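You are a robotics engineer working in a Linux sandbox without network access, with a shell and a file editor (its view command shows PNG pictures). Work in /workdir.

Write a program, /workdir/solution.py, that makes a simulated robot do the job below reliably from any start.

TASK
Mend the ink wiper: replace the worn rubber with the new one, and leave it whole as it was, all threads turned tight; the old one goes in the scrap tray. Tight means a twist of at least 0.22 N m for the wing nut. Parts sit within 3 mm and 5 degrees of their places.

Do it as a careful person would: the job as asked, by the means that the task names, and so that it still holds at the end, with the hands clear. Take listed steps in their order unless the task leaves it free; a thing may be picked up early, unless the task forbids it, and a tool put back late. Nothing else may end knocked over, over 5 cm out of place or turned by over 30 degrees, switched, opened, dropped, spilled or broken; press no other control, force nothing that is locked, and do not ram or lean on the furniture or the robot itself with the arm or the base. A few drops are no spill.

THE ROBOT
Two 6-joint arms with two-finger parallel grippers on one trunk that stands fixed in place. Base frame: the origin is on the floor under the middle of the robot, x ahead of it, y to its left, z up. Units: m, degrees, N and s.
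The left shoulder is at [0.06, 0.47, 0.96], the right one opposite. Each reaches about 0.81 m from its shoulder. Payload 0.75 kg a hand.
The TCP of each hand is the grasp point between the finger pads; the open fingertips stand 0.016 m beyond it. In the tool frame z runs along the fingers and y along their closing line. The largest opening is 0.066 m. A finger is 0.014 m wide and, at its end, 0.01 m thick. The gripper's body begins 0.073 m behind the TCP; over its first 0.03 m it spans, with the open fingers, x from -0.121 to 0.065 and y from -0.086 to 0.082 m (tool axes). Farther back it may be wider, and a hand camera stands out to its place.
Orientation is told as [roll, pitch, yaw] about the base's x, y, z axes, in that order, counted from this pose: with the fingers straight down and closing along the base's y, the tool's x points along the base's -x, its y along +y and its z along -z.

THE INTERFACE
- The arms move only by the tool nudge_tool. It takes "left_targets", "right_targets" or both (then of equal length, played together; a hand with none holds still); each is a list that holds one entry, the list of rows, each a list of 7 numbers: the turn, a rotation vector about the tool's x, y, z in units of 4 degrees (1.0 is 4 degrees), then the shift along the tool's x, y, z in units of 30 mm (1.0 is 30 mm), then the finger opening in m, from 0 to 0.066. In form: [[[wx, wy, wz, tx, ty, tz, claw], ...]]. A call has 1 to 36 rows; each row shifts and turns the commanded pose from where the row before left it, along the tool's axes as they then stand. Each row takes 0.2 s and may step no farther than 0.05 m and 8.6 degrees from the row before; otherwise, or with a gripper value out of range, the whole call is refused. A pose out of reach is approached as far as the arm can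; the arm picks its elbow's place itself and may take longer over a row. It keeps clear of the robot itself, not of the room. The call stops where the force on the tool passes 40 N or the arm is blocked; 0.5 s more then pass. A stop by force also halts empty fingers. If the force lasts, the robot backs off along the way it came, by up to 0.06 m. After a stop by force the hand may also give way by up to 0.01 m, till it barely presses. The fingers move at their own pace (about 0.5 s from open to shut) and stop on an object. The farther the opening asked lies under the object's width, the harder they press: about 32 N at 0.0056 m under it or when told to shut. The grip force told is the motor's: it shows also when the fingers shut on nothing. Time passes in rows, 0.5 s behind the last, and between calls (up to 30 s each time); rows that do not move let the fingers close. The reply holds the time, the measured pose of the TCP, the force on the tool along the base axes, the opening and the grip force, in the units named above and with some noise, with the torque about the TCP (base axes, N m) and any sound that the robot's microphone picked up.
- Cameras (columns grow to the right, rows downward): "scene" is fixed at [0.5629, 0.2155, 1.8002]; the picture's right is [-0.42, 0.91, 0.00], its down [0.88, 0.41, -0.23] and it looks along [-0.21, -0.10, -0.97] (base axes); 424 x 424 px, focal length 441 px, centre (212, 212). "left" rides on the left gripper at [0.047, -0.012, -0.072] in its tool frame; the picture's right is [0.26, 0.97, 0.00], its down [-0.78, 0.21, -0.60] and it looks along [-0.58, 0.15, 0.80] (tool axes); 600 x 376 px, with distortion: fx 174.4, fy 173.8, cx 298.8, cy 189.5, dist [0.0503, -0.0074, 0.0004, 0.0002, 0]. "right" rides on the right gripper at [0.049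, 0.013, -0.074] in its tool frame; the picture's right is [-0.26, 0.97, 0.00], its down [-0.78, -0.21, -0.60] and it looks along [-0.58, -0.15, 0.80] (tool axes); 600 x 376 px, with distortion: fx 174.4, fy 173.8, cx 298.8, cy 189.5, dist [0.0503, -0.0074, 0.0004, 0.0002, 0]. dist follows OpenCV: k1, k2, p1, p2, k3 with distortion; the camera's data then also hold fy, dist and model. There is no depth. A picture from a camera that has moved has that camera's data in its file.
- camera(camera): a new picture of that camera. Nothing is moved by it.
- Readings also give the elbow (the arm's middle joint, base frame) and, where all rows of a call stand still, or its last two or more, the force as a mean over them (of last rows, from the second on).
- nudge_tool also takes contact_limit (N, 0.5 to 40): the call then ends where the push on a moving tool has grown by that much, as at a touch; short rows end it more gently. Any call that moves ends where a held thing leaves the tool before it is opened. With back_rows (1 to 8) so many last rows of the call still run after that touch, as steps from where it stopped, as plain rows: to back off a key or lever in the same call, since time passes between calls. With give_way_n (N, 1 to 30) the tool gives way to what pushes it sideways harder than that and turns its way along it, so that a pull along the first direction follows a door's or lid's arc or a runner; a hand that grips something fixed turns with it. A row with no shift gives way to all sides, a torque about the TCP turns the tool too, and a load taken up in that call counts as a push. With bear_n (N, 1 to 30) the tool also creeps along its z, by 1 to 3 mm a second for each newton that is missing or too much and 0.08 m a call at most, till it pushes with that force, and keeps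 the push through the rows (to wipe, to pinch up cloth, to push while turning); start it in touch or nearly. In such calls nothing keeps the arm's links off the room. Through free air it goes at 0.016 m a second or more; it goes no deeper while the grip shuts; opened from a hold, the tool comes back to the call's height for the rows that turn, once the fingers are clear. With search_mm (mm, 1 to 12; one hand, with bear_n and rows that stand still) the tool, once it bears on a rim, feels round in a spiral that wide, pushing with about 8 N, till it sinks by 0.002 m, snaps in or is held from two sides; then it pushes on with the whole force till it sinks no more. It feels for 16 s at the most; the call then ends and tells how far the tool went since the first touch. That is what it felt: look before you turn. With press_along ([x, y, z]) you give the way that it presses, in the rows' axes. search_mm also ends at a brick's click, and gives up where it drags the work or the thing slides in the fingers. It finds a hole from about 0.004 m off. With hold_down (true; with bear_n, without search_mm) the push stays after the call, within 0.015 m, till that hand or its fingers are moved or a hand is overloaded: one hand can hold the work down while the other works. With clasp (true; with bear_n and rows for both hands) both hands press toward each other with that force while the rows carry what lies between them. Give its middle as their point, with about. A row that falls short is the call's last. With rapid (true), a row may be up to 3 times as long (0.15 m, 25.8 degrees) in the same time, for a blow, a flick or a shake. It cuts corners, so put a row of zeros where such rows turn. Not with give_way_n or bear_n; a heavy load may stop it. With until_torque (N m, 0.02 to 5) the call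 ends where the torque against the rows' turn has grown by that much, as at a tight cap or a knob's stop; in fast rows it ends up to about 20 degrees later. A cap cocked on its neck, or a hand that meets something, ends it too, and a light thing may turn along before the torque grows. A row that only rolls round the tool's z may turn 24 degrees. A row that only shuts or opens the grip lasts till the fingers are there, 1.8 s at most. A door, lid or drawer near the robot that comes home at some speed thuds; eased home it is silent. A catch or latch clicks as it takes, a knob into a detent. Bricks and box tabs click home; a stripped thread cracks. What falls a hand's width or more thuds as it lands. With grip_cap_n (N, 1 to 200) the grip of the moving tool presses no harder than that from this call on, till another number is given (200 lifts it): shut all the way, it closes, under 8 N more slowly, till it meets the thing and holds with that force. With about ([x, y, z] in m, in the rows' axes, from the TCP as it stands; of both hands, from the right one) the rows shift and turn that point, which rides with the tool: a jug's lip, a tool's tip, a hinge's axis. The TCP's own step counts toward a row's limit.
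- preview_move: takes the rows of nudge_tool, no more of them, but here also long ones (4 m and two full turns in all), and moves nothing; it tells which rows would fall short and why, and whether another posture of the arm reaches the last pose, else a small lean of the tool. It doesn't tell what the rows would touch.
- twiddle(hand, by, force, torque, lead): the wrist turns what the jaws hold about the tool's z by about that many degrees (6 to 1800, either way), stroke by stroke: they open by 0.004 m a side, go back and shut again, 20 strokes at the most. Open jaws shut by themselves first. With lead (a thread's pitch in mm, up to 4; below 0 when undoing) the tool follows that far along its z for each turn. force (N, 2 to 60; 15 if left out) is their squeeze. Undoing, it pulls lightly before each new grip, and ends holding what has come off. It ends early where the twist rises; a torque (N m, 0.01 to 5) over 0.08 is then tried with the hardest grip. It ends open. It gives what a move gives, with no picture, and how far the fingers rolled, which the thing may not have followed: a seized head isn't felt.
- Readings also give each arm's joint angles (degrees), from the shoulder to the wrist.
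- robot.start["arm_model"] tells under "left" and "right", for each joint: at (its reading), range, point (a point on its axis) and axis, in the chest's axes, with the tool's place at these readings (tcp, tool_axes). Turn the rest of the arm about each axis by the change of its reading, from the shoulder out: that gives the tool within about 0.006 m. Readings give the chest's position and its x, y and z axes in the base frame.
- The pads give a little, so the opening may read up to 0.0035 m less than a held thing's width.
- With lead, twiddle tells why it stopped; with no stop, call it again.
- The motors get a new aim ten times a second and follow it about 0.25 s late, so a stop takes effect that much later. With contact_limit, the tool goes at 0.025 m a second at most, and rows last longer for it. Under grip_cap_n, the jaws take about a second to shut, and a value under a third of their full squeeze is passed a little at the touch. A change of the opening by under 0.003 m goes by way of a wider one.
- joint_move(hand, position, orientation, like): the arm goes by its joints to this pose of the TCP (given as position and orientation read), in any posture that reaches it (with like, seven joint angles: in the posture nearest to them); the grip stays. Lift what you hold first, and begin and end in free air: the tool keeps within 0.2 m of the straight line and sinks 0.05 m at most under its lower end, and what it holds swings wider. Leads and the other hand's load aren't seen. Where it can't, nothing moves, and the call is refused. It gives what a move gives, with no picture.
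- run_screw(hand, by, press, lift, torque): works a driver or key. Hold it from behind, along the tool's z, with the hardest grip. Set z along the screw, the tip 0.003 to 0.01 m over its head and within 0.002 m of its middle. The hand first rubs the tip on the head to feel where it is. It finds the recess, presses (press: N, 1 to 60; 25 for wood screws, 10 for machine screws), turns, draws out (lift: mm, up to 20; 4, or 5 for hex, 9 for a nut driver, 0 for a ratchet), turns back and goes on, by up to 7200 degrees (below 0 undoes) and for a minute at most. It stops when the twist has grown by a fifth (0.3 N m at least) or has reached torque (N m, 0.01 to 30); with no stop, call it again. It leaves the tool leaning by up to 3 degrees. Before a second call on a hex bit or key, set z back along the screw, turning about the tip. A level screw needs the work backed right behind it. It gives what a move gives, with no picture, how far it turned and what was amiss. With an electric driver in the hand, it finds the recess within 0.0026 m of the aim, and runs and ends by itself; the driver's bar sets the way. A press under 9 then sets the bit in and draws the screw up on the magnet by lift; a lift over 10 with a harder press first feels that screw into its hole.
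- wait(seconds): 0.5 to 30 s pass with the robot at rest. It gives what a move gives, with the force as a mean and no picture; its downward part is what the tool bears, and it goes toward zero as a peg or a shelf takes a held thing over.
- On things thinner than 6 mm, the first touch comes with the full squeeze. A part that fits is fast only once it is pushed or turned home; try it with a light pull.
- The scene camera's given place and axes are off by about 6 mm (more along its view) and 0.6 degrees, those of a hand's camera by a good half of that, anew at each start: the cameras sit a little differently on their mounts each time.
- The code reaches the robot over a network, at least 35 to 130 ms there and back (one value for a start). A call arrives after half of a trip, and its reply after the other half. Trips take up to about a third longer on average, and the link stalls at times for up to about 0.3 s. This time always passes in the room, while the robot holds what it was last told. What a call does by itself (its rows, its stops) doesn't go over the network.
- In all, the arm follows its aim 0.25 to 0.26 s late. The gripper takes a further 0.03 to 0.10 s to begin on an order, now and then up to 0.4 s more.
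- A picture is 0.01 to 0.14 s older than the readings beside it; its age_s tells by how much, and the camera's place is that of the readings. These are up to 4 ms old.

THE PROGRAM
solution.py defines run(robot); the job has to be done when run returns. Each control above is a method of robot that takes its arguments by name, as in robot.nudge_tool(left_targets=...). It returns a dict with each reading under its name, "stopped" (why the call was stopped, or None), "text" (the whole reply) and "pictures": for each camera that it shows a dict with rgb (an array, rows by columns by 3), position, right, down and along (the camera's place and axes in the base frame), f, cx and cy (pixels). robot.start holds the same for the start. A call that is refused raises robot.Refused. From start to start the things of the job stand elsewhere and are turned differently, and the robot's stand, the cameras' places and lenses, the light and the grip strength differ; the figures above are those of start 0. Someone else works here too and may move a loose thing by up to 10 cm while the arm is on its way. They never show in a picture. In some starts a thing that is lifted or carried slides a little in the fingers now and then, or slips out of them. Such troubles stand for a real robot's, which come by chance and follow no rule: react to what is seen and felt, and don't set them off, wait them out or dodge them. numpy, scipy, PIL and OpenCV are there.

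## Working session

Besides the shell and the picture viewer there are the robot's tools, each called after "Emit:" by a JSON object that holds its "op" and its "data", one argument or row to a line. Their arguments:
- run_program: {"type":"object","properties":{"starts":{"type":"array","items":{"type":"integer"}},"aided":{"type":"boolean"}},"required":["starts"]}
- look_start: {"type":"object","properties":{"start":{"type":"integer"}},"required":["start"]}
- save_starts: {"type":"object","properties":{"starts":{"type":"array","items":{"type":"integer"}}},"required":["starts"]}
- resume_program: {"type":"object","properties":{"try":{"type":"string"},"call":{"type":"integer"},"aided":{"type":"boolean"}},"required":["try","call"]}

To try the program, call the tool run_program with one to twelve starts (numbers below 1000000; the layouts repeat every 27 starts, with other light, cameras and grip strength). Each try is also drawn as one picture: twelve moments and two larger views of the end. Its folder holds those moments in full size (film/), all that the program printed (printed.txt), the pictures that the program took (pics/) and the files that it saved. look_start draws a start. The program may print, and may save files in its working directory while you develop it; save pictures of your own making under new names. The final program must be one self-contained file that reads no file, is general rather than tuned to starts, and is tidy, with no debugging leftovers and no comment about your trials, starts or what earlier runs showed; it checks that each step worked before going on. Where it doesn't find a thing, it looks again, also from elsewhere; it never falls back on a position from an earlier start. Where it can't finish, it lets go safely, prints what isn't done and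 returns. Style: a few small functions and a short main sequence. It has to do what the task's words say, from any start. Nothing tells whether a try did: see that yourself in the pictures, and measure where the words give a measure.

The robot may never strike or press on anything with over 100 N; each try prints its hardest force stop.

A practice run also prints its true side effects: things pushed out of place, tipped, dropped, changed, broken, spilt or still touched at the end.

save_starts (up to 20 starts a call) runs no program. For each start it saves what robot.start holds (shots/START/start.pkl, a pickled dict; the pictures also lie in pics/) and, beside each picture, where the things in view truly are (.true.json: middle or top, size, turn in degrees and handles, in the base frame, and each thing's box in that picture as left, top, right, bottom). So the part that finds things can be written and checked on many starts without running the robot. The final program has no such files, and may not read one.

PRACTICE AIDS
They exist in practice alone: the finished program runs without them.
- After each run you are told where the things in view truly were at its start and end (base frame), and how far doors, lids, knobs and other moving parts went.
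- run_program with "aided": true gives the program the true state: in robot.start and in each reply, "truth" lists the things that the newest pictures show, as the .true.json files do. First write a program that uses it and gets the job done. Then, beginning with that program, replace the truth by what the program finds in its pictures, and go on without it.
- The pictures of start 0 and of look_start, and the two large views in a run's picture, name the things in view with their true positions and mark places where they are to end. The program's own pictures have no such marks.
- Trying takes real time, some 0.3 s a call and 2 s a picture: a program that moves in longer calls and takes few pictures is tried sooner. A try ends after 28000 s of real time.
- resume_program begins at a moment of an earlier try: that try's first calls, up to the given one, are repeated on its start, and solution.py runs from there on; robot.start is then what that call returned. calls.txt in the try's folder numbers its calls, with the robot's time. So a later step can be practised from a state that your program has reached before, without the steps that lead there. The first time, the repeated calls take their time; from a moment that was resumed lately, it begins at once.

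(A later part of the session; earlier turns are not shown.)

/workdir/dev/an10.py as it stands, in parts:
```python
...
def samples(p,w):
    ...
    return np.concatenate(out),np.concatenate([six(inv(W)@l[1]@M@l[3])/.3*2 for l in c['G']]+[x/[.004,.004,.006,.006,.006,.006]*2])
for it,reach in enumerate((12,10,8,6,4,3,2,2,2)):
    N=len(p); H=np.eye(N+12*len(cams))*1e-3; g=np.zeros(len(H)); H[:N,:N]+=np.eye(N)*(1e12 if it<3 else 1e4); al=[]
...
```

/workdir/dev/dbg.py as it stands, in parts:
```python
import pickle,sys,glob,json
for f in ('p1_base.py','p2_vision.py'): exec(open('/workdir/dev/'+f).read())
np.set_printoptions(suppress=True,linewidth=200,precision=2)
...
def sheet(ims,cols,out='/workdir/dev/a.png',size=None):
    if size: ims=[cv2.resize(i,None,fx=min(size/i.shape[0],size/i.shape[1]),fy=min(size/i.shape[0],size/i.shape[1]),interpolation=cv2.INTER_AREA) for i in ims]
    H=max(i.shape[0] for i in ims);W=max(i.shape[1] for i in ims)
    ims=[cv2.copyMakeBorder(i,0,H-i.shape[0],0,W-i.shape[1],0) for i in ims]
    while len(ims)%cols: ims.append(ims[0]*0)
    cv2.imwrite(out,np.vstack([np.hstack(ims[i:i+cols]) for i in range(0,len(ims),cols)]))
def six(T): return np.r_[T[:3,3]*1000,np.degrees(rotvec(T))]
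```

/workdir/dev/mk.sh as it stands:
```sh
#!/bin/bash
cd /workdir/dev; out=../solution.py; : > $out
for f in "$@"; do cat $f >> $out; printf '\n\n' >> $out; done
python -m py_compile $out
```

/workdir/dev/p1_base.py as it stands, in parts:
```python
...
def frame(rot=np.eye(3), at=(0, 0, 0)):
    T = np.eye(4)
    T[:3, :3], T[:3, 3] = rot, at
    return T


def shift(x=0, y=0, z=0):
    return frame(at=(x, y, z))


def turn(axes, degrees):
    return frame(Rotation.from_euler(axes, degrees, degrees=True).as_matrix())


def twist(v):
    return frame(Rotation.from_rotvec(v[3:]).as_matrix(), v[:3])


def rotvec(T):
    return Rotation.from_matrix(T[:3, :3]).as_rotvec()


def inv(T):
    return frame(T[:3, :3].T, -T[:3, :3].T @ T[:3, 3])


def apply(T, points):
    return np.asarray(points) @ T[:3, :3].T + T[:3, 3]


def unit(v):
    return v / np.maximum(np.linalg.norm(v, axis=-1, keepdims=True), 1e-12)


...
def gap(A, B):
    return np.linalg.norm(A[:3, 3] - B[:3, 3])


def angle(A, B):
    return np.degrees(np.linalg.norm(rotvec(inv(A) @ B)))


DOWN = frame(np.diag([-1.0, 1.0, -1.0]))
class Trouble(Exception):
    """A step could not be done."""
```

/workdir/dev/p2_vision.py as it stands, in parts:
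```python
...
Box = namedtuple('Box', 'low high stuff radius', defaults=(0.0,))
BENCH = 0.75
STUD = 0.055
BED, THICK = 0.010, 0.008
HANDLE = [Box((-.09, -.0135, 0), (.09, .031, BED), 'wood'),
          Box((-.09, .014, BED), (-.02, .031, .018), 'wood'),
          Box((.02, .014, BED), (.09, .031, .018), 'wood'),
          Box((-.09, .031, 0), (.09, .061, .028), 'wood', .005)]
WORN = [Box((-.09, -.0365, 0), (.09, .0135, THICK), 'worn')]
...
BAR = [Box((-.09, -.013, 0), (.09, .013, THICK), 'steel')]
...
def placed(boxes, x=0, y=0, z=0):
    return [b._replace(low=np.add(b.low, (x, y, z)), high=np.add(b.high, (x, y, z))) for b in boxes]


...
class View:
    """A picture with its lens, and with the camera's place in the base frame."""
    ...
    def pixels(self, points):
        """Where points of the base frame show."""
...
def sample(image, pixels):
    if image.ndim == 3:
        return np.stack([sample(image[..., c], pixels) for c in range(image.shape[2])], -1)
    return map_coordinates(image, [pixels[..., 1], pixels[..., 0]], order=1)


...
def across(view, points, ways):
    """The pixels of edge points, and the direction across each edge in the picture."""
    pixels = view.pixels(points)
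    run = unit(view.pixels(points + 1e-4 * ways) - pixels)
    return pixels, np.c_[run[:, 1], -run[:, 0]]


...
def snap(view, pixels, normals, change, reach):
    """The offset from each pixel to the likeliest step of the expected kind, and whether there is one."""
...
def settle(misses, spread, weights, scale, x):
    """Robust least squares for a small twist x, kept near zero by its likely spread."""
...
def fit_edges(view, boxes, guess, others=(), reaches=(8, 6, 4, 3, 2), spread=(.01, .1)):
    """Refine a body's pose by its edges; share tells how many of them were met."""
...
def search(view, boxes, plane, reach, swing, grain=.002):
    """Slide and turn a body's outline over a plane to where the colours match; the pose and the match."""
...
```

Emit:
{"op": "run_program", "data": {
  "starts": [14],
  "aided": true
}}

```text
start 14: the program ran to its end; ended at 60 s after 48 calls; force stops 0; side effects: none; picture: runs/009_start14/film.png
truly, at the start (base frame, m): wiper handle middle [0.432, -0.008, 0.767], turned -113.0 degrees; new rubber middle [0.436, 0.32, 0.768], turned -129.0 degrees; clamp bar middle [0.41, 0.001, 0.772], turned -113.0 degrees; wing nut middle [0.431, 0.051, 0.785], turned -113.0 degrees; wing nut middle [0.389, -0.05, 0.785], turned -113.0 degrees; worn rubber middle [0.399, 0.005, 0.764], turned -113.0 degrees; tray top [0.478, -0.192, 0.754], turned -83.0 degrees; scrap tray middle [0.478, -0.192, 0.765], turned -83.0 degrees; rubber band middle [0.508, -0.381, 0.751], turned -90.0 degrees; cord offcut middle [0.561, -0.382, 0.752]; jar lid middle [0.614, -0.426, 0.813], turned -90.0 degrees; rubber band middle [0.539, -0.45, 0.755], turned -90.0 degrees; rubber band middle [0.532, -0.451, 0.752], turned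 -90.0 degrees; rubber band middle [0.53, -0.455, 0.754], turned -90.0 degrees; rubber band middle [0.538, -0.449, 0.751], turned -90.0 degrees; pigment jar middle [0.614, -0.426, 0.784], turned -90.0 degrees
truly, at the end (base frame, m): wiper handle middle [0.432, -0.008, 0.767], turned -113.0 degrees; new rubber middle [0.436, 0.32, 0.768], turned -129.0 degrees; clamp bar middle [0.41, 0.001, 0.772], turned -113.0 degrees; wing nut middle [0.431, 0.051, 0.785], turned -113.0 degrees; wing nut middle [0.389, -0.05, 0.785], turned -113.0 degrees; worn rubber middle [0.399, 0.005, 0.764], turned -113.0 degrees; tray top [0.478, -0.192, 0.754], turned -83.0 degrees; spares board middle [0.436, 0.301, 0.759], turned -84.0 degrees; scrap tray middle [0.478, -0.192, 0.765], turned -83.0 degrees; foam offcut middle [0.685, 0.294, 0.752]; flowered cloth middle [0.693, 0.361, 0.753]; cloth scrap middle [0.576, 0.458, 0.751]; rubber band middle [0.508, -0.381, 0.751], turned -90.0 degrees; cord offcut middle [0.561, -0.382, 0.752]; jar lid middle [0.614, -0.426, 0.813], turned -90.0 degrees; rubber band middle [0.539, -0.45, 0.755], turned -90.0 degrees
[ 0.07  0.53 -0.68  0.11 -0.32 -9.67] [ 2.9 -3.1 -1. ] [-1.4  0.9  1.4]
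roll       33.9 [ 0.07  0.51 -0.64  0.11 -0.43 -0.27] [ 3.  -3.2 -1.1] [-2.6  1.9  2. ]
roll       34.7 [ 0.06  0.54 -0.68  0.2  -0.38 -9.61] [ 2.9 -3.4 -1.1] [-1.9  0.9  0.8]
roll       35.5 [ 0.09  0.49 -0.57  0.14 -0.61 -0.16] [ 3.1 -3.6 -1.2] [ 0.7 -0.6  2.2]
roll       36.3 [ 0.07  0.57 -0.57  0.11 -0.48 -9.66] [ 2.8 -3.1 -1.9] [-3.1  1.3  0.4]
roll       37.0 [ 0.07  0.57 -0.57  0.17 -0.47 -0.39] [ 2.7 -3.2 -1.9] [ 1.  -0.9  0.9]
grip       38.0 [ 0.07  0.58 -0.56  0.17 -0.49 -0.09] [ 2.7 -3.2 -2. ] [-0.4  0.8 -0.3]
grip       39.2 [ 0.07  0.58 -0.55  0.17 -0.5  -0.09] [ 2.7 -3.2 -2.1] [-0.1  0.8  1. ]
grip       40.1 [ 0.07  0.58 -0.55  0.17 -0.5  -0.09] [ 2.7 -3.2 -2.1] [-0.9  0.2  0.5]
grip       40.9 [ 0.07  0.59 -0.54  0.17 -0.52 -0.09] [ 2.7 -3.2 -2.2] [0.1 0.5 0.7]
2mm/10     43.7 [ 0.06  0.71 -0.71  0.23 -0.76 -0.02] [ 3.9 -4.2 -2.4] [ 1.5 -1.   1.9]
2mm/10     46.2 [ 0.08  0.61 -0.29  0.2  -1.29  0.01] [ 3.7 -4.1 -3.6] [ 1.7 -1.8  2.1]
2mm/10     48.8 [ 0.03  0.68 -0.05  0.29 -1.65 -0.07] [ 3.7 -4.  -5.3] [1.1 0.2 2.3]
2mm/10     51.4 [ 0.07  0.87  0.01  0.2  -1.85 -0.01] [ 3.8 -4.1 -7.2] [ 1.7 -0.9  3.9]
2mm/10     53.9 [ 0.1   0.88  0.28  0.2  -2.13  0.01] [ 3.3 -4.  -8.6] [1.8 0.6 2.1]
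2mm/10     56.5 [ 0.11  1.16  0.45  0.2  -2.58  0.03] [  3.5  -4.3 -11.8] [ 1.6 -1.2  2.5]
2mm cl     57.3 [ 0.09  1.34  0.46  0.29 -2.83 -0.03] [  3.9  -4.7 -13.3] [ 1.2 -1.6  2.7]
2mm cl     58.0 [ 0.09  1.37  0.67  0.23 -3.15 -0.02] [  4.   -4.5 -14.6] [ 2.1 -1.2  2.4]
2mm cl     58.8 [ 0.08  1.52  0.73  0.23 -3.36 -0.02] [  4.2  -4.6 -16.1] [ 1.9 -1.   2.4]
2mm cl     59.6 [ 0.09  1.58  0.91  0.23 -3.6  -0.02] [  4.   -4.5 -17.5] [ 1.6 -2.   2.4]
t: 59.6
left_position: [0.4509, 0.1982, 0.8836]
left_orientation: [-0.8, -0.2, -0.1]
left_wrist_force: [1.6, -2.0, 2.4]
left_torque: [0.12, 0.13, 0.01]
left_width: 0.0662
left_gripper_force: 0.0
left_joint angles: [34.6, 28.5, 0.0, 83.3, 0.6, 67.6, 34.2]
left_elbow: [0.2222, 0.361, 1.1939]
right_position: [0.3762, -0.1809, 1.0049]
right_orientation: [-0.6, 0.7, 0.2]
right_wrist_force: [-0.6, 0.1, -0.1]
right_torque: [0.01, -0.01, -0.03]
right_width: 0.066
right_gripper_force: 0.1
right_joint angles: [42.4, 14.6, 0.0, 81.3, 0.1, 85.1, 42.2]
right_elbow: [0.1551, -0.38, 1.2348]
left joints allow a turn about the tool's z of: [210.0, -140.0]
chest position: [0.0001, -0.0, 0.9599]
chest axes: [[1.0, 0.0, 0.0], [0.0, 1.0, 0.0], [0.0, 0.0, 1.0]]
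```

```bash
cd /workdir; cat runs/009_start14/printed.txt | cut -c1-200 | head -70
```

```text
wait       4.7 [ 0.03  0.02 -0.05 -0.06 -0.05  0.05] [ 0.3 -0.3  0.1] [-5.5  4.2  0.5]
wait       6.3 [ 0.    0.02 -0.09  0.03 -0.06 -0.  ] [ 0.5 -0.5  0.3] [-4.   3.8  1. ]
wait       7.9 [ 0.01  0.06 -0.19  0.03 -0.01  0.  ] [ 0.7 -0.7  0.4] [-4.4  3.1  1. ]
zero       8.6 [ 0.04  0.03 -0.15 -0.03 -0.1   0.05] [ 0.8 -0.8  0.5] [-3.6  2.9  1.1]
zero       9.4 [ 0.03  0.05 -0.18 -0.03 -0.09  0.04] [ 0.9 -0.8  0.5] [-4.4  2.5  0.3]
zero       10.2 [ 0.03  0.07 -0.22 -0.03 -0.07  0.05] [ 1.  -0.9  0.5] [-3.1  2.3 -0.2]
zero       10.9 [ 0.03  0.11 -0.29 -0.03 -0.04  0.04] [ 1.2 -1.   0.5] [-4.1  1.6  1. ]
zero10     13.5 [-0.01  0.14 -0.34  0.06 -0.08 -0.02] [ 1.5 -1.2  0.5] [-2.   2.6  0.1]
zero10     16.1 [ 0.    0.2  -0.43  0.06 -0.04 -0.02] [ 1.7 -1.4  0.5] [-3.1  2.   0.1]
tiny       16.9 [ 0.02  0.14 -0.34 -0.   -0.16  0.03] [ 1.7 -1.4  0.5] [-2.9  1.   1.2]
tiny       17.6 [ 0.03  0.15 -0.32 -0.   -0.19  0.03] [ 1.7 -1.4  0.3] [-2.4  2.3  0.5]
tiny       18.4 [ 0.03  0.17 -0.34 -0.   -0.19  0.04] [ 1.7 -1.5  0.3] [-1.8  0.9  0.5]
tiny       19.2 [ 0.03  0.18 -0.36 -0.   -0.18  0.03] [ 1.8 -1.5  0.3] [-2.   2.5  1.2]
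tiny       19.9 [ 0.03  0.18 -0.36 -0.   -0.18  0.03] [ 1.8 -1.5  0.3] [-3.   1.6  0.2]
tiny       20.7 [ 0.03  0.21 -0.41 -0.   -0.16  0.03] [ 1.9 -1.6  0.3] [-2.8  0.8  0.4]
0.2mm      21.5 [ 0.03  0.21 -0.4  -0.   -0.18  0.03] [ 1.9 -1.6  0.2] [-0.8  0.4  1.7]
0.2mm      22.2 [ 0.02  0.28 -0.45  0.06 -0.11  0.01] [ 1.8 -1.7 -0.1] [-5.5  2.9  0.1]
0.2mm      23.0 [ 0.02  0.29 -0.49  0.06 -0.08  0.  ] [ 1.9 -1.7  0. ] [-3.6  2.8  0. ]
0.2mm      23.8 [ 0.04  0.26 -0.44 -0.   -0.18  0.05] [ 2.  -1.8  0. ] [-2.9  2.3  1.2]
0.2mm      24.5 [ 0.03  0.35 -0.51  0.06 -0.12  0.01] [ 2.  -1.9 -0.4] [-4.9  2.8  0.9]
0.2mm      25.3 [ 0.03  0.38 -0.56  0.06 -0.1   0.02] [ 2.1 -2.  -0.4] [-4.5  3.5 -0.1]
0.2mm+z    26.5 [ 0.06  0.35 -0.51 -0.   -0.2   0.06] [ 2.2 -2.1 -0.4] [-3.6  2.2  1.6]
0.2mm+z    27.6 [ 0.07  0.37 -0.52 -0.   -0.21  0.07] [ 2.2 -2.2 -0.5] [-1.1  1.2  1.2]
0.2mm+z    28.8 [ 0.08  0.44 -0.58 -0.   -0.23  0.08] [ 2.4 -2.4 -0.8] [-2.1  1.   1.2]
0.2mm+z    30.0 [ 0.08  0.45 -0.56  0.02 -0.38  0.08] [ 2.7 -2.8 -0.9] [-1.6  1.2  1.3]
0.2mm+z    31.1 [ 0.08  0.45 -0.56  0.02 -0.4   0.08] [ 2.7 -2.8 -1. ] [-2.4  1.7  0.9]
0.2mm+z    32.3 [ 0.09  0.47 -0.56  0.02 -0.41  0.09] [ 2.7 -2.9 -1.1] [-1.5  1.7  0.3]
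roll       33.1 [ 0.07  0.53 -0.68  0.11 -0.32 -9.67] [ 2.9 -3.1 -1. ] [-1.4  0.9  1.4]
roll       33.9 [ 0.07  0.51 -0.64  0.11 -0.43 -0.27] [ 3.  -3.2 -1.1] [-2.6  1.9  2. ]
roll       34.7 [ 0.06  0.54 -0.68  0.2  -0.38 -9.61] [ 2.9 -3.4 -1.1] [-1.9  0.9  0.8]
roll       35.5 [ 0.09  0.49 -0.57  0.14 -0.61 -0.16] [ 3.1 -3.6 -1.2] [ 0.7 -0.6  2.2]
roll       36.3 [ 0.07  0.57 -0.57  0.11 -0.48 -9.66] [ 2.8 -3.1 -1.9] [-3.1  1.3  0.4]
roll       37.0 [ 0.07  0.57 -0.57  0.17 -0.47 -0.39] [ 2.7 -3.2 -1.9] [ 1.  -0.9  0.9]
grip       38.0 [ 0.07  0.58 -0.56  0.17 -0.49 -0.09] [ 2.7 -3.2 -2. ] [-0.4  0.8 -0.3]
grip       39.2 [ 0.07  0.58 -0.55  0.17 -0.5  -0.09] [ 2.7 -3.2 -2.1] [-0.1  0.8  1. ]
grip       40.1 [ 0.07  0.58 -0.55  0.17 -0.5  -0.09] [ 2.7 -3.2 -2.1] [-0.9  0.2  0.5]
grip       40.9 [ 0.07  0.59 -0.54  0.17 -0.52 -0.09] [ 2.7 -3.2 -2.2] [0.1 0.5 0.7]
2mm/10     43.7 [ 0.06  0.71 -0.71  0.23 -0.76 -0.02] [ 3.9 -4.2 -2.4] [ 1.5 -1.   1.9]
2mm/10     46.2 [ 0.08  0.61 -0.29  0.2  -1.29  0.01] [ 3.7 -4.1 -3.6] [ 1.7 -1.8  2.1]
2mm/10     48.8 [ 0.03  0.68 -0.05  0.29 -1.65 -0.07] [ 3.7 -4.  -5.3] [1.1 0.2 2.3]
2mm/10     51.4 [ 0.07  0.87  0.01  0.2  -1.85 -0.01] [ 3.8 -4.1 -7.2] [ 1.7 -0.9  3.9]
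2mm/10     53.9 [ 0.1   0.88  0.28  0.2  -2.13  0.01] [ 3.3 -4.  -8.6] [1.8 0.6 2.1]
2mm/10     56.5 [ 0.11  1.16  0.45  0.2  -2.58  0.03] [  3.5  -4.3 -11.8] [ 1.6 -1.2  2.5]
2mm cl     57.3 [ 0.09  1.34  0.46  0.29 -2.83 -0.03] [  3.9  -4.7 -13.3] [ 1.2 -1.6  2.7]
2mm cl     58.0 [ 0.09  1.37  0.67  0.23 -3.15 -0.02] [  4.   -4.5 -14.6] [ 2.1 -1.2  2.4]
2mm cl     58.8 [ 0.08  1.52  0.73  0.23 -3.36 -0.02] [  4.2  -4.6 -16.1] [ 1.9 -1.   2.4]
2mm cl     59.6 [ 0.09  1.58  0.91  0.23 -3.6  -0.02] [  4.   -4.5 -17.5] [ 1.6 -2.   2.4]
t: 59.6
left_position: [0.4509, 0.1982, 0.8836]
left_orientation: [-0.8, -0.2, -0.1]
left_wrist_force: [1.6, -2.0, 2.4]
left_torque: [0.12, 0.13, 0.01]
left_width: 0.0662
left_gripper_force: 0.0
left_joint angles: [34.6, 28.5, 0.0, 83.3, 0.6, 67.6, 34.2]
left_elbow: [0.2222, 0.361, 1.1939]
right_position: [0.3762, -0.1809, 1.0049]
right_orientation: [-0.6, 0.7, 0.2]
right_wrist_force: [-0.6, 0.1, -0.1]
right_torque: [0.01, -0.01, -0.03]
right_width: 0.066
right_gripper_force: 0.1
right_joint angles: [42.4, 14.6, 0.0, 81.3, 0.1, 85.1, 42.2]
right_elbow: [0.1551, -0.38, 1.2348]
left joints allow a turn about the tool's z of: [210.0, -140.0]
chest position: [0.0001, -0.0, 0.9599]
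chest axes: [[1.0, 0.0, 0.0], [0.0, 1.0, 0.0], [0.0, 0.0, 1.0]]
```

```bash
cd /workdir/dev; cat > an12.py <<'EOF'
exec(open('dbg.py').read())
CAL=pickle.load(open('cal.pkl','rb')); print(list(CAL), [len(v) for v in CAL.values()])
ims=[]
for k in [(4,'right'),(1,'left')]:
    for i in (0,3): ims.append(CAL[k][i][0]['rgb'][:,:,::-1].copy())
sheet(ims,2)
for n,M in pickle.load(open('mounts.pkl','rb')): print(n,M[:3,3]*1000)
EOF
python an12.py
```

```text
[(1, 'left'), (1, 'right'), (3, 'left'), (3, 'right'), (4, 'left'), (4, 'right'), (14, 'left'), (14, 'right'), (16, 'left'), (16, 'right')] [7, 7, 7, 7, 7, 7, 7, 7, 7, 7]
(1, 'left') [ 46.34 -12.92 -74.67]
(1, 'right') [ 48.63  14.21 -69.18]
(3, 'left') [ 53.6  -13.22 -80.27]
(3, 'right') [ 52.08  10.1  -76.14]
(4, 'left') [ 50.97 -17.04 -80.71]
(4, 'right') [ 41.09  13.73 -70.78]
(14, 'left') [ 46.86  -9.14 -66.33]
(14, 'right') [ 48.92  11.82 -80.61]
(16, 'left') [ 44.85 -12.44 -72.46]
(16, 'right') [ 53.22  12.25 -71.15]
```

View /workdir/dev/a.png

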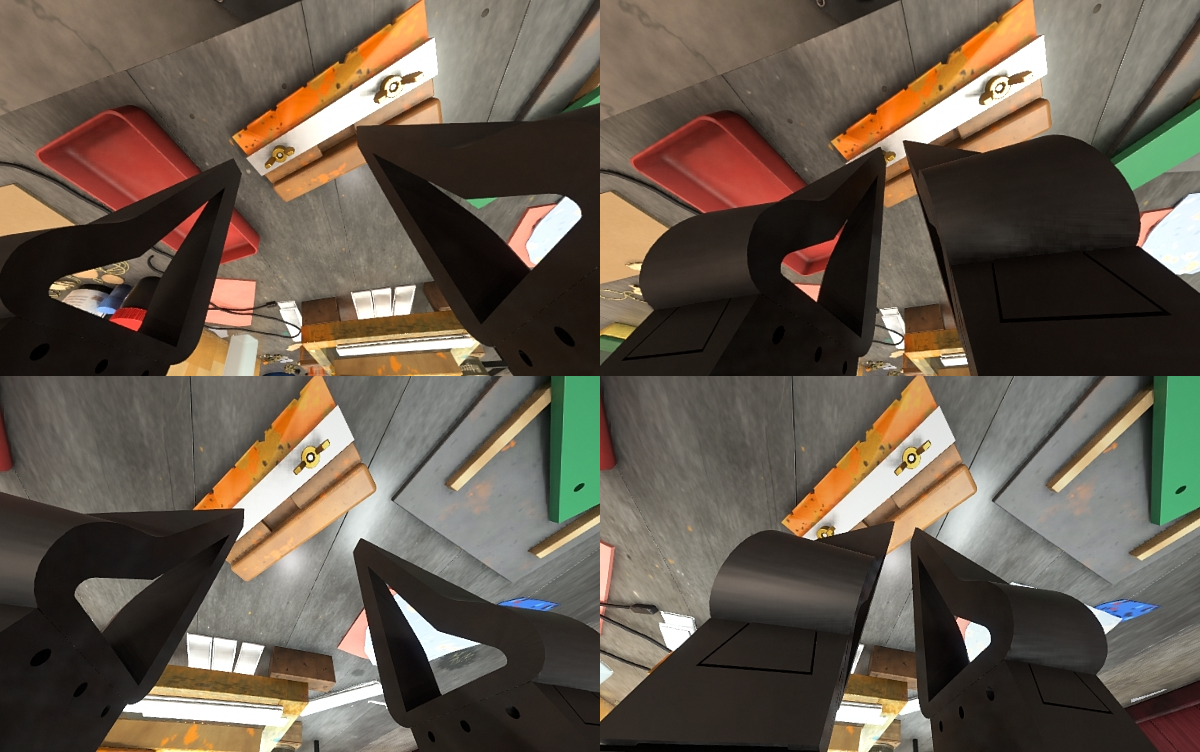

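```bash
cd /workdir/dev; cat > an13.py <<'EOF'
exec(open('an10.py').read().split('for it,reach')[0])
p=np.array([-2.15,7.71,18.1,-22.7,2.0,13.45,14.15,0,5.56,1.18])/1000
def coarse(c):
    g=np.stack(np.meshgrid(*[np.arange(-.012,.0121,.0015)]*3),-1).reshape(-1,1,3); score=0
    for v,w in [c['V'][i] for i in (0,1,2)]:
        v.pose=c['M0']; P,D,O=samples(p,w); uv,n=across(v,P,D); n*=np.sign(((v.pixels(P+1e-4*O)-uv)*n).sum(1))[:,None]
        lev=np.log(cv2.GaussianBlur(v.rgb.max(2),(0,0),1.5)+20); q=v.pixels(P-g)
        score=score+np.minimum(sample(lev,q+3*n)-sample(lev,q-3*n),.5).sum(1)
    return g[score.argmax(),0]
for c in cams:
    d=coarse(c); c['x']=np.r_[c['M0'][:3,:3].T@d,0,0,0]; print(c['n'],(c['M0'][:3,3]+d)*1000)
src=open('an10.py').read(); src='for it,reach'+src.split('for it,reach')[1]
exec(src.replace('(12,10,8,6,4,3,2,2,2)','(5,4,3,3,2,2,2,2,2,2)'))
EOF
time python an13.py
```

```text
(1, 'left') [ 45.83 -13.56 -74.95]
(1, 'right') [ 48.65  14.19 -68.59]
(3, 'left') [ 52.88 -13.69 -79.18]
(3, 'right') [ 52.95  10.43 -78.85]
(4, 'left') [ 51.12 -16.73 -81.17]
(4, 'right') [ 40.96  13.27 -69.83]
(14, 'left') [ 47.96  -8.99 -67.5 ]
(14, 'right') [ 48.47  11.02 -77.79]
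(16, 'left') [ 38.96  -7.22 -64.66]
(16, 'right') [ 52.53  12.41 -68.63]
{'x0': -2.15, 'x1': 7.71, 'z': 18.1, 'bx': -22.7, 'c0y': 2.0, 'c1x': 13.45, 'c1y': 14.15, 'y0': -0.0, 'yb': 5.56, 'ws': 1.18} 0.657
{'x0': -2.15, 'x1': 7.71, 'z': 18.1, 'bx': -22.7, 'c0y': 2.0, 'c1x': 13.45, 'c1y': 14.15, 'y0': -0.0, 'yb': 5.56, 'ws': 1.18} 0.13
{'x0': -2.15, 'x1': 7.71, 'z': 18.1, 'bx': -22.7, 'c0y': 2.0, 'c1x': 13.45, 'c1y': 14.15, 'y0': -0.0, 'yb': 5.56, 'ws': 1.18} 0.124
{'x0': -2.07, 'x1': 7.89, 'z': 17.61, 'bx': -22.49, 'c0y': 1.85, 'c1x': 13.44, 'c1y': 13.97, 'y0': -0.07, 'yb': 5.52, 'ws': 1.14} 0.123
{'x0': -2.03, 'x1': 7.93, 'z': 17.51, 'bx': -22.41, 'c0y': 1.85, 'c1x': 13.46, 'c1y': 13.93, 'y0': -0.08, 'yb': 5.51, 'ws': 1.1} 0.122
{'x0': -2.02, 'x1': 7.94, 'z': 17.48, 'bx': -22.39, 'c0y': 1.85, 'c1x': 13.47, 'c1y': 13.92, 'y0': -0.09, 'yb': 5.51, 'ws': 1.09} 0.12
{'x0': -2.02, 'x1': 7.94, 'z': 17.47, 'bx': -22.39, 'c0y': 1.86, 'c1x': 13.47, 'c1y': 13.91, 'y0': -0.09, 'yb': 5.5, 'ws': 1.09} 0.119
{'x0': -2.02, 'x1': 7.95, 'z': 17.46, 'bx': -22.39, 'c0y': 1.86, 'c1x': 13.47, 'c1y': 13.91, 'y0': -0.09, 'yb': 5.5, 'ws': 1.09} 0.12
{'x0': -2.02, 'x1': 7.95, 'z': 17.46, 'bx': -22.39, 'c0y': 1.86, 'c1x': 13.47, 'c1y': 13.91, 'y0': -0.09, 'yb': 5.5, 'ws': 1.09} 0.12
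{'x0': -2.02, 'x1': 7.95, 'z': 17.46, 'bx': -22.39, 'c0y': 1.86, 'c1x': 13.47, 'c1y': 13.91, 'y0': -0.09, 'yb': 5.5, 'ws': 1.09} 0.12
(1, 'left') [ 46.42 -12.87 -75.04] [-0.22 -0.54 -0.15] 0.1 [0.24 0.38 0.13 0.07 0.17 0.05]
(1, 'right') [ 48.72  14.17 -69.56] [ 0.26 -0.28  0.05] 0.13 [0.38 0.19 0.29 0.29 0.13 0.05]
(3, 'left') [ 53.68 -13.16 -80.65] [-0.45 -0.21 -0.  ] 0.09 [0.2  0.14 0.15 0.25 0.18 0.06]
(3, 'right') [ 52.15  10.07 -76.49] [-0.03  0.07 -0.2 ] 0.14 [0.21 0.2  0.21 0.18 0.13 0.09]
(4, 'left') [ 51.06 -16.98 -81.07] [-0.11  0.58  0.38] 0.13 [0.21 0.15 0.17 0.2  0.24 0.04]
(4, 'right') [ 41.02  13.67 -71.58] [ 0.14 -0.28 -0.06] 0.09 [0.21 0.36 0.33 0.77 0.75 0.08]
(14, 'left') [ 46.95  -9.12 -66.69] [-0.03  0.28 -0.07] 0.11 [0.34 0.5  0.27 1.07 0.64 0.06]
(14, 'right') [ 49.03  11.77 -80.99] [ 0.06 -0.25 -0.26] 0.11 [0.08 0.14 0.2  0.22 0.28 0.11]
(16, 'left') [ 39.39  -9.   -66.17] [-0.06  0.88 -0.09] 0.14 [0.15 0.21 0.18 0.09 0.07 0.06]
(16, 'right') [ 53.28  12.2  -71.55] [0.19 0.23 0.07] 0.16 [0.37 0.23 0.27 0.12 0.14 0.06]
real	0m18.497s
user	0m17.046s
sys	0m1.539s
```

```bash
cd /workdir/dev; cat > p2b_fingers.py <<'EOF'
# ---------------------------------------------------------------- the fingers in the hand's own pictures
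# Points of one finger in the tool frame, in mm, with y counted from its pad.

FINGER_EDGES = [((-.8, 0, 16), (6.8, 0, 16), (0, 0, 1), 8),  # from, to, outward, samples
                ((-2.8, .2, 13.7), (-22.4, 5.5, -41.5), (-1, 0, 0), 24),
                ((8.4, 2.8, 13.8), (13.5, 13.9, -11.5), (1, 0, 0), 14)]
FINGER_HULLS = [[(-2.5, 0, 16.5), (8.5, 0, 16.5), (8.5, 2.5, 16.5), (14, 15, -11), (-23, 5, -42), (-23, 20, -42),
                 (15, 0, -30), (15, 20, -30)],
                [(x, y, z) for y in (14, 46) for x, z in ((6, -9), (15, -13), (20, -20), (21, -30), (-23, -45))],
                [(x, y, z) for y in (0, 46) for x, z in ((15, -30), (-23, -42), (-23, -75), (15, -58))]]


def both_fingers(points, width):
    points = np.asarray(points) / 1000 + (0, .508 * width - .0001, 0)
    return points, points * (1, -1, 1)


def finger_edges(view, width):
    """Outline points of the fingers, their pixels, and the outward directions there (view in the tool frame)."""
    line = np.vstack([np.linspace(a, b, n) for a, b, _, n in FINGER_EDGES])
    ways = np.vstack([np.tile(np.subtract(b, a), (n, 1)) for a, b, _, n in FINGER_EDGES])
    outward = np.vstack([np.tile(out, (n, 1)) for _, _, out, n in FINGER_EDGES * 2])
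    points = np.vstack(both_fingers(line, width))
    pixels, normals = across(view, points, unit(np.vstack([ways, ways * (1, -1, 1)])))
    sense = np.sign(((view.pixels(points + 1e-4 * outward) - pixels) * normals).sum(1, keepdims=True))
    return points, pixels, normals * sense


def find_mount(shots, told):
    """The camera's true pose on the hand, from (view, finger opening) pairs; and the share of edges met."""
    offsets = np.stack(np.meshgrid(*[np.arange(-.0135, .014, .0015)] * 3), -1).reshape(-1, 1, 3)
    score = 0
    for view, width in shots:
        view.pose = told
        points, _, normals = finger_edges(view, width)
        level, pixels = np.log(cv2.GaussianBlur(view.rgb.max(2), (0, 0), 1.5) + 20), view.pixels(points - offsets)
        score += np.minimum(sample(level, pixels + 3 * normals) - sample(level, pixels - 3 * normals), .5).sum(1)
    guess, x = shift(*offsets[score.argmax(), 0]) @ told, np.zeros(6)
    for reach in (5, 4, 3, 2, 2):
        marks, met = [], []
        for view, width in shots:
            view.pose = guess @ twist(x)
            points, pixels, normals = finger_edges(view, width)
            offset, seen = snap(view, pixels, normals, np.full((len(points), 3), 70.), reach)
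            pixels += normals * offset[:, None]
            marks.append((view, points, pixels, normals))
            met.extend(seen & (sample(view.rgb, pixels - 2.5 * normals).max(1) < 120))
        x, miss, _ = settle(lambda v: np.concatenate([((w.pixels(apply(w.pose @ inv(guess @ twist(v)), p)) - q) * n).sum(1)
                                                      for w, p, q, n in marks]),
                            np.repeat([.004, .006], 3), 4. * np.array(met), reach / 4, x)
    return guess @ twist(x), np.mean(np.array(met) & (np.abs(miss) < .7))


def mask_fingers(view, tool, width):
    for hull in FINGER_HULLS:
        for points in both_fingers(hull, width):
            cv2.fillConvexPoly(view.clear, cv2.convexHull(view.pixels(apply(tool, points)).round().astype(np.int32)), 0)
EOF
sed -i "s/for f in ('p1_base.py','p2_vision.py')/for f in ('p1_base.py','p2_vision.py','p2b_fingers.py','p3_arm.py')/" dbg.py
cat > an14.py <<'EOF'
exec(open('dbg.py').read()); import time
CAL=pickle.load(open('cal.pkl','rb')); ref=dict(pickle.load(open('mounts.pkl','rb'))); ims=[]
for k,L in CAL.items():
    told=inv(L[0][1])@View(L[0][0]).pose
    for idx in ((0,1,5),(6,4,5)):
        t=time.time(); M,sh=find_mount([(View(L[i][0]),L[i][2]) for i in idx],told); R=shift(z=-.00146)@ref[k]
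        print(k,six(M@inv(R)),round(sh,2),round(time.time()-t,1))
    if k in [(4,'right'),(3,'left')]:
        for i in (0,2,3):
            v=View(L[i][0]); v.pose=M; mask_fingers(v,np.eye(4),L[i][2]); im=np.clip(v.rgb*1.5,0,255); im[...,0]+=(v.clear<1)*60; ims.append(np.clip(im,0,255).astype(np.uint8)[:,:,::-1])
sheet(ims,3,size=450)
EOF
python an14.py
```

```text
(1, 'left') [-0.11  0.05  0.25 -0.04  0.21 -0.02] 0.98 1.0
(1, 'left') [-0.04  0.01  0.09 -0.07  0.15 -0.04] 0.95 0.8
(1, 'right') [-0.09 -0.04  0.13  0.06 -0.   -0.01] 0.91 0.8
(1, 'right') [-0.18 -0.04  0.37  0.04 -0.07  0.06] 0.89 0.9
(3, 'left') [-0.12  0.06  0.24  0.03  0.32  0.03] 0.99 0.7
(3, 'left') [-0.06 -0.01  0.1   0.    0.28 -0.05] 0.97 0.7
(3, 'right') [-0.13 -0.04  0.27  0.11  0.25  0.05] 0.91 0.6
(3, 'right') [-0.07  0.    0.1   0.09  0.22  0.08] 0.89 0.7
(4, 'left') [-0.11  0.04  0.22  0.13  0.22  0.03] 0.95 0.7
(4, 'left') [-0.08  0.03  0.14  0.14  0.1   0.05] 0.94 0.7
(4, 'right') [-0.11 -0.04  0.23 -0.03 -0.06 -0.01] 0.88 0.7
(4, 'right') [-0.14 -0.02  0.27  0.02 -0.1   0.04] 0.85 0.7
(14, 'left') [-0.02  0.01  0.05 -0.03  0.14 -0.02] 0.93 0.8
(14, 'left') [-0.14 -0.    0.3  -0.01  0.11 -0.06] 0.91 0.7
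(14, 'right') [-0.09 -0.03  0.21  0.04  0.07  0.01] 0.93 0.8
(14, 'right') [-0.16 -0.02  0.35  0.04  0.09  0.05] 0.93 0.7
(16, 'left') [-0.1   0.01  0.28  0.03  0.05 -0.  ] 0.98 0.7
(16, 'left') [-0.05  0.01  0.07  0.11  0.1   0.05] 0.92 0.7
(16, 'right') [-0.18 -0.05  0.37  0.08  0.14  0.03] 0.84 0.7
(16, 'right') [-0.07 -0.03  0.06  0.05  0.09  0.01] 0.87 0.6
```

View /workdir/dev/a.png

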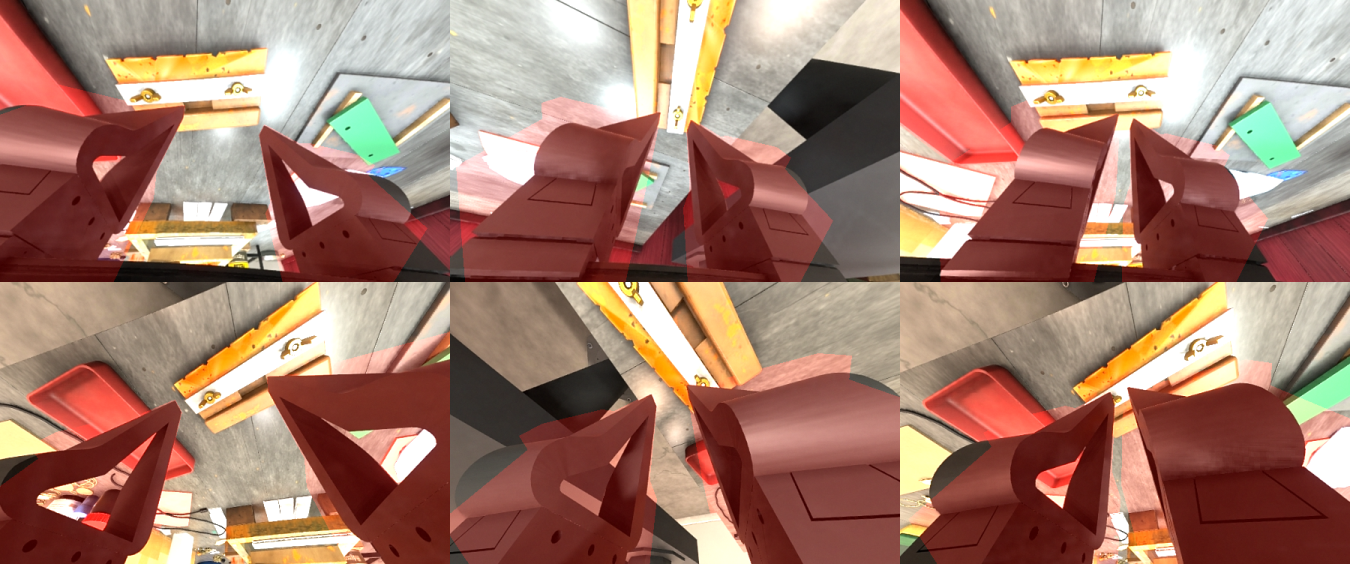

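```bash
cd /workdir/dev; sed -i 's/((6, -9), (15, -13), (20, -20), (21, -30), (-23, -45))/((5, -12), (14, -16), (18, -23), (19, -31), (-23, -45))/' p2b_fingers.py
cat > p3_arm.py <<'EOF'
# ---------------------------------------------------------------- the arms

OPEN = .066
JOINTS = [0, 1, 3, 4, 5, 6]
PLAY = np.radians([.08, .75, .4, .1, .2, .1])  # how far a command must lead each joint before it moves
WRIST = .2


def blend(A, B, part):
    return frame(A[:3, :3] @ Rotation.from_rotvec(part * rotvec(inv(A) @ B)).as_matrix(),
                 A[:3, 3] + part * (B[:3, 3] - A[:3, 3]))


class Arm:
    """One arm with its camera: kinematics, latest readings, and moves that take up the play of the joints."""

    def __init__(self, robot, side):
        self.robot, self.side = robot, side
        model = robot.start['arm_model'][side]
        chest = frame(np.transpose(robot.start['chest axes']), robot.start['chest position'])
        self.zero = np.radians(model['at'])[JOINTS]
        self.points = apply(chest, np.array(model['point'])[JOINTS])
        self.axes = unit(np.array(model['axis'])[JOINTS] @ chest[:3, :3].T)
        self.tool = chest @ frame(Rotation.from_matrix(np.transpose(model['tool_axes'])).as_matrix(), model['tcp'])
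        self.skew = np.eye(3)  # from the orientation as read to the true one
        self.opening = OPEN
        self.note(robot.start)
        self.command = self.q
        self.mount = inv(self.pose) @ View(robot.start['pictures'][side]).pose

    def forward(self, q):
        """The tool's pose as read at these joint angles, and its Jacobian."""
        T, lines = np.eye(4), []
        for point, axis, change in zip(self.points, self.axes, q - self.zero):
            lines.append((apply(T, point), T[:3, :3] @ axis))
            T = T @ shift(*point) @ twist(np.r_[0, 0, 0, axis * change]) @ shift(*-point)
        T = T @ self.tool
        points, axes = np.swapaxes(lines, 0, 1)
        return T, np.c_[np.cross(axes, T[:3, 3] - points), axes].T

    def solve(self, pose, q):
        """The joint angles for a true pose, found from q on."""
        read = frame(self.skew.T @ pose[:3, :3], pose[:3, 3])
        for _ in range(40):
            T, jacobian = self.forward(q)
            miss = np.r_[read[:3, 3] - T[:3, 3], rotvec(read @ inv(T))]
            if np.abs(miss).max() < 1e-5:
                return q
            step = np.linalg.solve(jacobian.T @ jacobian + 1e-6 * np.eye(6), jacobian.T @ miss)
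            q = q + step * min(1, .3 / np.abs(step).max())
        raise Trouble(f'the {self.side} arm cannot reach {pose[:3, 3].round(2)}')

    @property
    def pose(self):
        return frame(self.skew @ self.read[:3, :3], self.read[:3, 3])

    def note(self, reply):
        self.reply, side = reply, self.side
        self.read = shift(*reply[side + '_position']) @ turn('xyz', reply[side + '_orientation']) @ DOWN
        self.width, self.force = reply[side + '_width'], np.array(reply[side + '_wrist_force'])
        self.q = self.solve(self.pose, np.radians(reply[side + '_joint angles'])[JOINTS])

    def send(self, commands, openings, **options):
        """Play a chain of joint commands, one row each."""
        aims = [self.forward(q)[0] for q in [self.command, *commands]]
        steps = [inv(a) @ b for a, b in zip(aims, aims[1:])]
        rows = [[*(np.degrees(rotvec(s)) / 4).tolist(), *(s[:3, 3] / .03).tolist(), float(w)]
                for s, w in zip(steps, openings)]
        for first in range(0, len(rows), 36):
            self.note(self.robot.nudge_tool(**{self.side + '_targets': [rows[first:first + 36]]}, **options))
            if self.reply['stopped']:
                break
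        self.command, self.opening = self.q if self.reply['stopped'] else commands[-1], openings[-1]

    def go(self, target, opening=None, pace=.03, rest=1):
        """Move in a straight line, rolling the wrist the way that its range allows."""
        end = self.solve(target, self.q)
        end[5] = (end[5] + np.pi) % (2 * np.pi) - np.pi
        roll = np.degrees(self.q[5] - end[5])
        first, last = self.pose, target @ turn('z', -roll)
        count = int(max(gap(first, last) / pace, (angle(first, last) + abs(roll)) / 7)) + 1
        q, lead, commands = self.q, np.clip(self.command - self.q, -PLAY, PLAY), []
        for part in np.arange(1, count + 1) / count:
            before, q = q, self.solve(blend(first, last, part) @ turn('z', part * roll), q)
            lead = np.clip(lead + 4 * (q - before), -PLAY, PLAY)
            commands.append(q + lead)
        commands += commands[-1:] * rest
        self.send(commands, [self.opening if opening is None else opening] * len(commands))
        self.command = self.q + np.clip(self.command - self.q, -PLAY, PLAY)

    def grip(self, opening, **options):
        self.send([self.command] * 2, [opening] * 2, **options)

    def look(self):
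        view = View(self.robot.camera(camera=self.side)['pictures'][self.side])
        view.pose = self.pose @ self.mount
        mask_fingers(view, self.pose, self.width)
        return view

    def calibrate(self):
        """Find where the camera sits, by the fingers at three openings."""
        shots = []
        for opening in (.025, .045, OPEN):
            self.grip(opening)
            shots.append((self.look(), self.width))
            shots[-1][0].clear[:] = 1
        self.mount, share = find_mount(shots, self.mount)
        return share > .6
EOF
cat > e_common.py <<'EOF'
import pickle
np.set_printoptions(suppress=True,linewidth=200,precision=2)
def six(T): return np.r_[T[:3,3]*1000,np.degrees(rotvec(T))]
def thing(rep,name): return [t for t in rep.get('truth',[]) if t['name']==name]
def truth(a):
    r=a.robot.camera(camera='scene')
    print('   truth',*[f"{t['name'].split()[-1]} {np.round(np.array(t['centre'])*1000).astype(int)} y{t.get('yaw')} t{t.get('tilt')};" for t in r['truth'] if t['name'] in('wiper handle','wing nut','clamp bar','worn rubber','new rubber')])
def say(a,tag,ref=None):
    print(f'{tag:10s} t{a.reply["t"]:.0f}',six(a.pose) [:3] if ref is None else six(inv(ref)@a.pose),'F',a.force,'T',a.reply[a.side+'_torque'],'w',round(a.width*1000,1),a.reply[a.side+'_gripper_force'],a.reply['stopped'] or '',*[l for l in a.reply['text'].split('\n') if 'sound' in l or 'heard' in l])
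WHOLE=HANDLE+placed(WORN,z=BED)+placed(BAR,z=BED+THICK)
NUTBOX=[Box((-.017,-.008,0),(.017,.008,.019),'hidden')]
FULL=WHOLE+placed(NUTBOX,STUD,0,.026)+placed(NUTBOX,-STUD,0,.026)
def level(a,W):
    r=np.cross(W[:3,2],(0,0,1)); R=Rotation.from_rotvec(r).as_matrix(); a.skew=R@a.skew
    c=a.pose[:3,3]; return shift(*c)@frame(R)@shift(*-c)@W
def refit(a,W,boxes=FULL,reaches=(8,6,4,3,2,2)):
    v=a.look(); f=fit_edges(v,boxes,W,reaches=reaches); print('   fit',six(inv(W)@f.pose),round(f.share,2),f.count); return f.pose
EOF
cat > e8.py <<'EOF'
def run(robot):
    a=Arm(robot,'left'); b=Arm(robot,'right')
    b.go(shift(.3,-.35,1.0)@DOWN)
    t=thing(robot.start,'clamp bar')[0]; W=shift(*t['centre'][:2],BENCH)@turn('z',t['yaw'])
    a.go(W@shift(0,.03,.13)@turn('z',90)@DOWN); print(a.calibrate())
    v=a.look(); W,m=search(v,FULL,W,.04,8); W=fit_edges(v,FULL,W,reaches=(8,8,6,4,3,2,2)).pose; print(six(W)); W=level(a,W); print(six(frame(a.skew)))
    G=shift(-STUD,0,.026+.004+.016)@turn('z',90)@DOWN
    for h in (.06,.035):
        a.go(W@shift(z=h)@G,.05); say(a,'above',W@shift(z=h)@G); W=refit(a,W)
    for h in np.arange(.03,-.001,-.005):
        a.go(W@shift(z=h)@G,rest=0); say(a,'down',W@shift(z=h)@G)
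        if abs(h-.015)<1e-4: W=refit(a,W)
    W=refit(a,W)
    for i in range(2): a.go(W@G,rest=0); say(a,'trim',W@G)
    truth(a); a.command; a.send([a.q],[.05]); say(a,'relax',W@G)
    a.grip(0); say(a,'shut',W@G); a.look(); print(np.degrees(a.q))
    for k in range(3):
        q=a.command; a.send([q+np.radians([0,0,0,0,0,5*(i+1)]) for i in range(4)],[0]*4); say(a,'turn',W@G); 
    truth(a); a.look()
    print(a.reply['text'])
EOF
./mk.sh p1_base.py p2_vision.py p2b_fingers.py p3_arm.py e_common.py e8.py
```

```text
(no output)
```

Emit:
{"op": "run_program", "data": {
  "starts": [3],
  "aided": true
}}

```text
start 3: the program ran to its end; ended at 29 s after 33 calls; force stops 0; side effects: sq nut0 is still touched; picture: runs/010_start3/film.png
truly, at the start (base frame, m): wiper handle middle [0.406, 0.033, 0.767], turned -75.0 degrees; new rubber middle [0.418, 0.33, 0.772], turned -117.0 degrees; clamp bar middle [0.383, 0.027, 0.772], turned -75.0 degrees; wing nut middle [0.369, 0.08, 0.785], turned -75.0 degrees; wing nut middle [0.397, -0.026, 0.785], turned -75.0 degrees; worn rubber middle [0.372, 0.024, 0.764], turned -75.0 degrees; tray top [0.43, -0.169, 0.754], turned -77.0 degrees; spares board middle [0.405, 0.332, 0.759], turned -85.0 degrees; scrap tray middle [0.43, -0.169, 0.765], turned -77.0 degrees; foam offcut middle [0.635, 0.344, 0.752]; flowered cloth middle [0.643, 0.411, 0.753]; cloth scrap middle [0.526, 0.508, 0.751]; rubber band middle [0.458, -0.331, 0.751], turned -90.0 degrees
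truly, at the end (base frame, m): wiper handle middle [0.406, 0.034, 0.767], turned -75.0 degrees; new rubber middle [0.418, 0.33, 0.772], turned -117.0 degrees; clamp bar middle [0.384, 0.028, 0.772], turned -75.0 degrees; wing nut middle [0.369, 0.081, 0.786], turned -16.0 degrees; wing nut middle [0.398, -0.025, 0.785], turned -75.0 degrees; worn rubber middle [0.373, 0.025, 0.764], turned -75.0 degrees; tray top [0.43, -0.169, 0.754], turned -77.0 degrees; spares board middle [0.405, 0.332, 0.759], turned -85.0 degrees; scrap tray middle [0.43, -0.169, 0.765], turned -77.0 degrees; cardboard sheet middle [0.375, -0.49, 0.752], turned -90.0 degrees; rubber band middle [0.458, -0.331, 0.751], turned -90.0 degrees; masking tape wad middle [0.432, -0.465, 0.758], turned -115.0 degrees; rubber band middle [0.48, -0.405, 0.754], turned -90.0 degrees; rubber band middle [0.482, -0.401, 0.752], turned -90.0 degrees; rubber band middle [0.489, -0.4, 0.755], turned -90.0 degrees; bottle cap middle [0.554, -0.503, 0.89], turned -162.0 degrees
, 0.05, -0.02] w 50.0 0.0 
down       t17 [ 0.5   0.68  1.16 -0.11  0.06  0.01] F [ 0.2 -0.6  2.7] T [0.14, 0.04, -0.05] w 50.0 0.1 
   fit [ 0.04  0.15 -0.23  0.43 -0.13  0.16] 0.93 325
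down       t18 [ 0.29  0.4   0.69 -0.14 -0.01  0.19] F [ 1.4 -1.5  2.3] T [0.07, 0.12, -0.01] w 50.0 0.1 
down       t19 [ 0.56  0.22  1.28  0.07 -0.12 -0.01] F [ 1.5 -0.2  2.5] T [0.14, 0.07, -0.04] w 50.0 0.1 
down       t20 [ 1.07 -0.09  1.57  0.06 -0.02  0.09] F [-4.   4.   1.9] T [0.1, 0.02, -0.01] w 50.0 0.0 
   fit [-0.34  0.65  0.05  0.34 -0.05  0.08] 0.91 298
trim       t21 [ 0.52 -0.44  1.59  0.13  0.31 -0.03] F [ 1.1 -1.9 -1.9] T [-0.05, -0.04, 0.01] w 50.0 0.1 
trim       t22 [-1.24  1.27  1.54 -0.37 -0.19 -0.11] F [ 0.9 -0.7 -3. ] T [-0.14, -0.07, 0.04] w 50.0 0.1 
   truth handle [406  33 767] y-75.0 t0; rubber [418 330 772] y-117.0 t0; bar [383  27 772] y-75.0 t0; nut [369  80 785] y-75.0 t0; nut [397 -26 785] y-75.0 t0; rubber [372  24 764] y-75.0 t0;
relax      t23 [-1.24  1.28  1.44 -0.37 -0.19 -0.11] F [-0.4 -0.3  0. ] T [0.11, 0.13, -0.01] w 50.0 0.1 
shut       t24 [-1.34  0.93  1.34 -0.37 -0.19 -0.11] F [ 2.9 -3.5  1.4] T [0.31, 0.16, -0.01] w 32.6 30.0 
[49.91 39.62 81.65  4.52 58.13 66.77]
turn       t26 [ -1.02   1.25   1.34  -0.43  -0.32 -19.57] F [ 1.5 -2.1 -0.9] T [0.37, 0.27, -0.05] w 32.6 30.5 
turn       t27 [ -0.96   1.37   1.33  -0.34  -0.31 -39.53] F [-1.5  2.7 -0.2] T [0.08, 0.08, -0.07] w 32.6 30.1 
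turn       t29 [ -0.74   1.34   1.33  -0.35  -0.42 -59.5 ] F [-0.3 -0.6  1.1] T [0.06, 0.08, -0.06] w 32.6 29.4 
   truth handle [406  34 767] y-75.0 t0; rubber [418 330 772] y-117.0 t0; bar [384  28 772] y-75.0 t0; nut [369  81 786] y-16.0 t0; nut [398 -25 785] y-75.0 t0; rubber [373  25 764] y-75.0 t0;
t: 28.6
left_position: [0.3685, 0.082, 0.798]
left_orientation: [1.9, 3.3, 78.7]
left_wrist_force: [-0.3, -0.6, 1.1]
left_torque: [0.06, 0.08, -0.06]
left_width: 0.0326
left_gripper_force: 29.4
left_joint angles: [50.0, 39.6, 0.0, 81.7, 4.4, 58.2, 126.3]
left_elbow: [0.213, 0.2892, 1.1487]
right_position: [0.2973, -0.3507, 1.0005]
right_orientation: [0.7, -0.1, 0.1]
right_wrist_force: [1.0, 0.9, 0.5]
right_torque: [-0.02, 0.03, 0.01]
right_width: 0.0657
right_gripper_force: 0.0
right_joint angles: [26.2, -16.6, 0.0, 119.0, 0.6, 77.3, 25.9]
right_elbow: [0.0315, -0.4833, 1.2665]
left joints allow a turn about the tool's z of: [300.0, -40.0]
chest position: [-0.0, -0.0001, 0.9599]
chest axes: [[1.0, 0.0, 0.0], [0.0, 1.0, 0.0], [0.0, 0.0, 1.0]]
```

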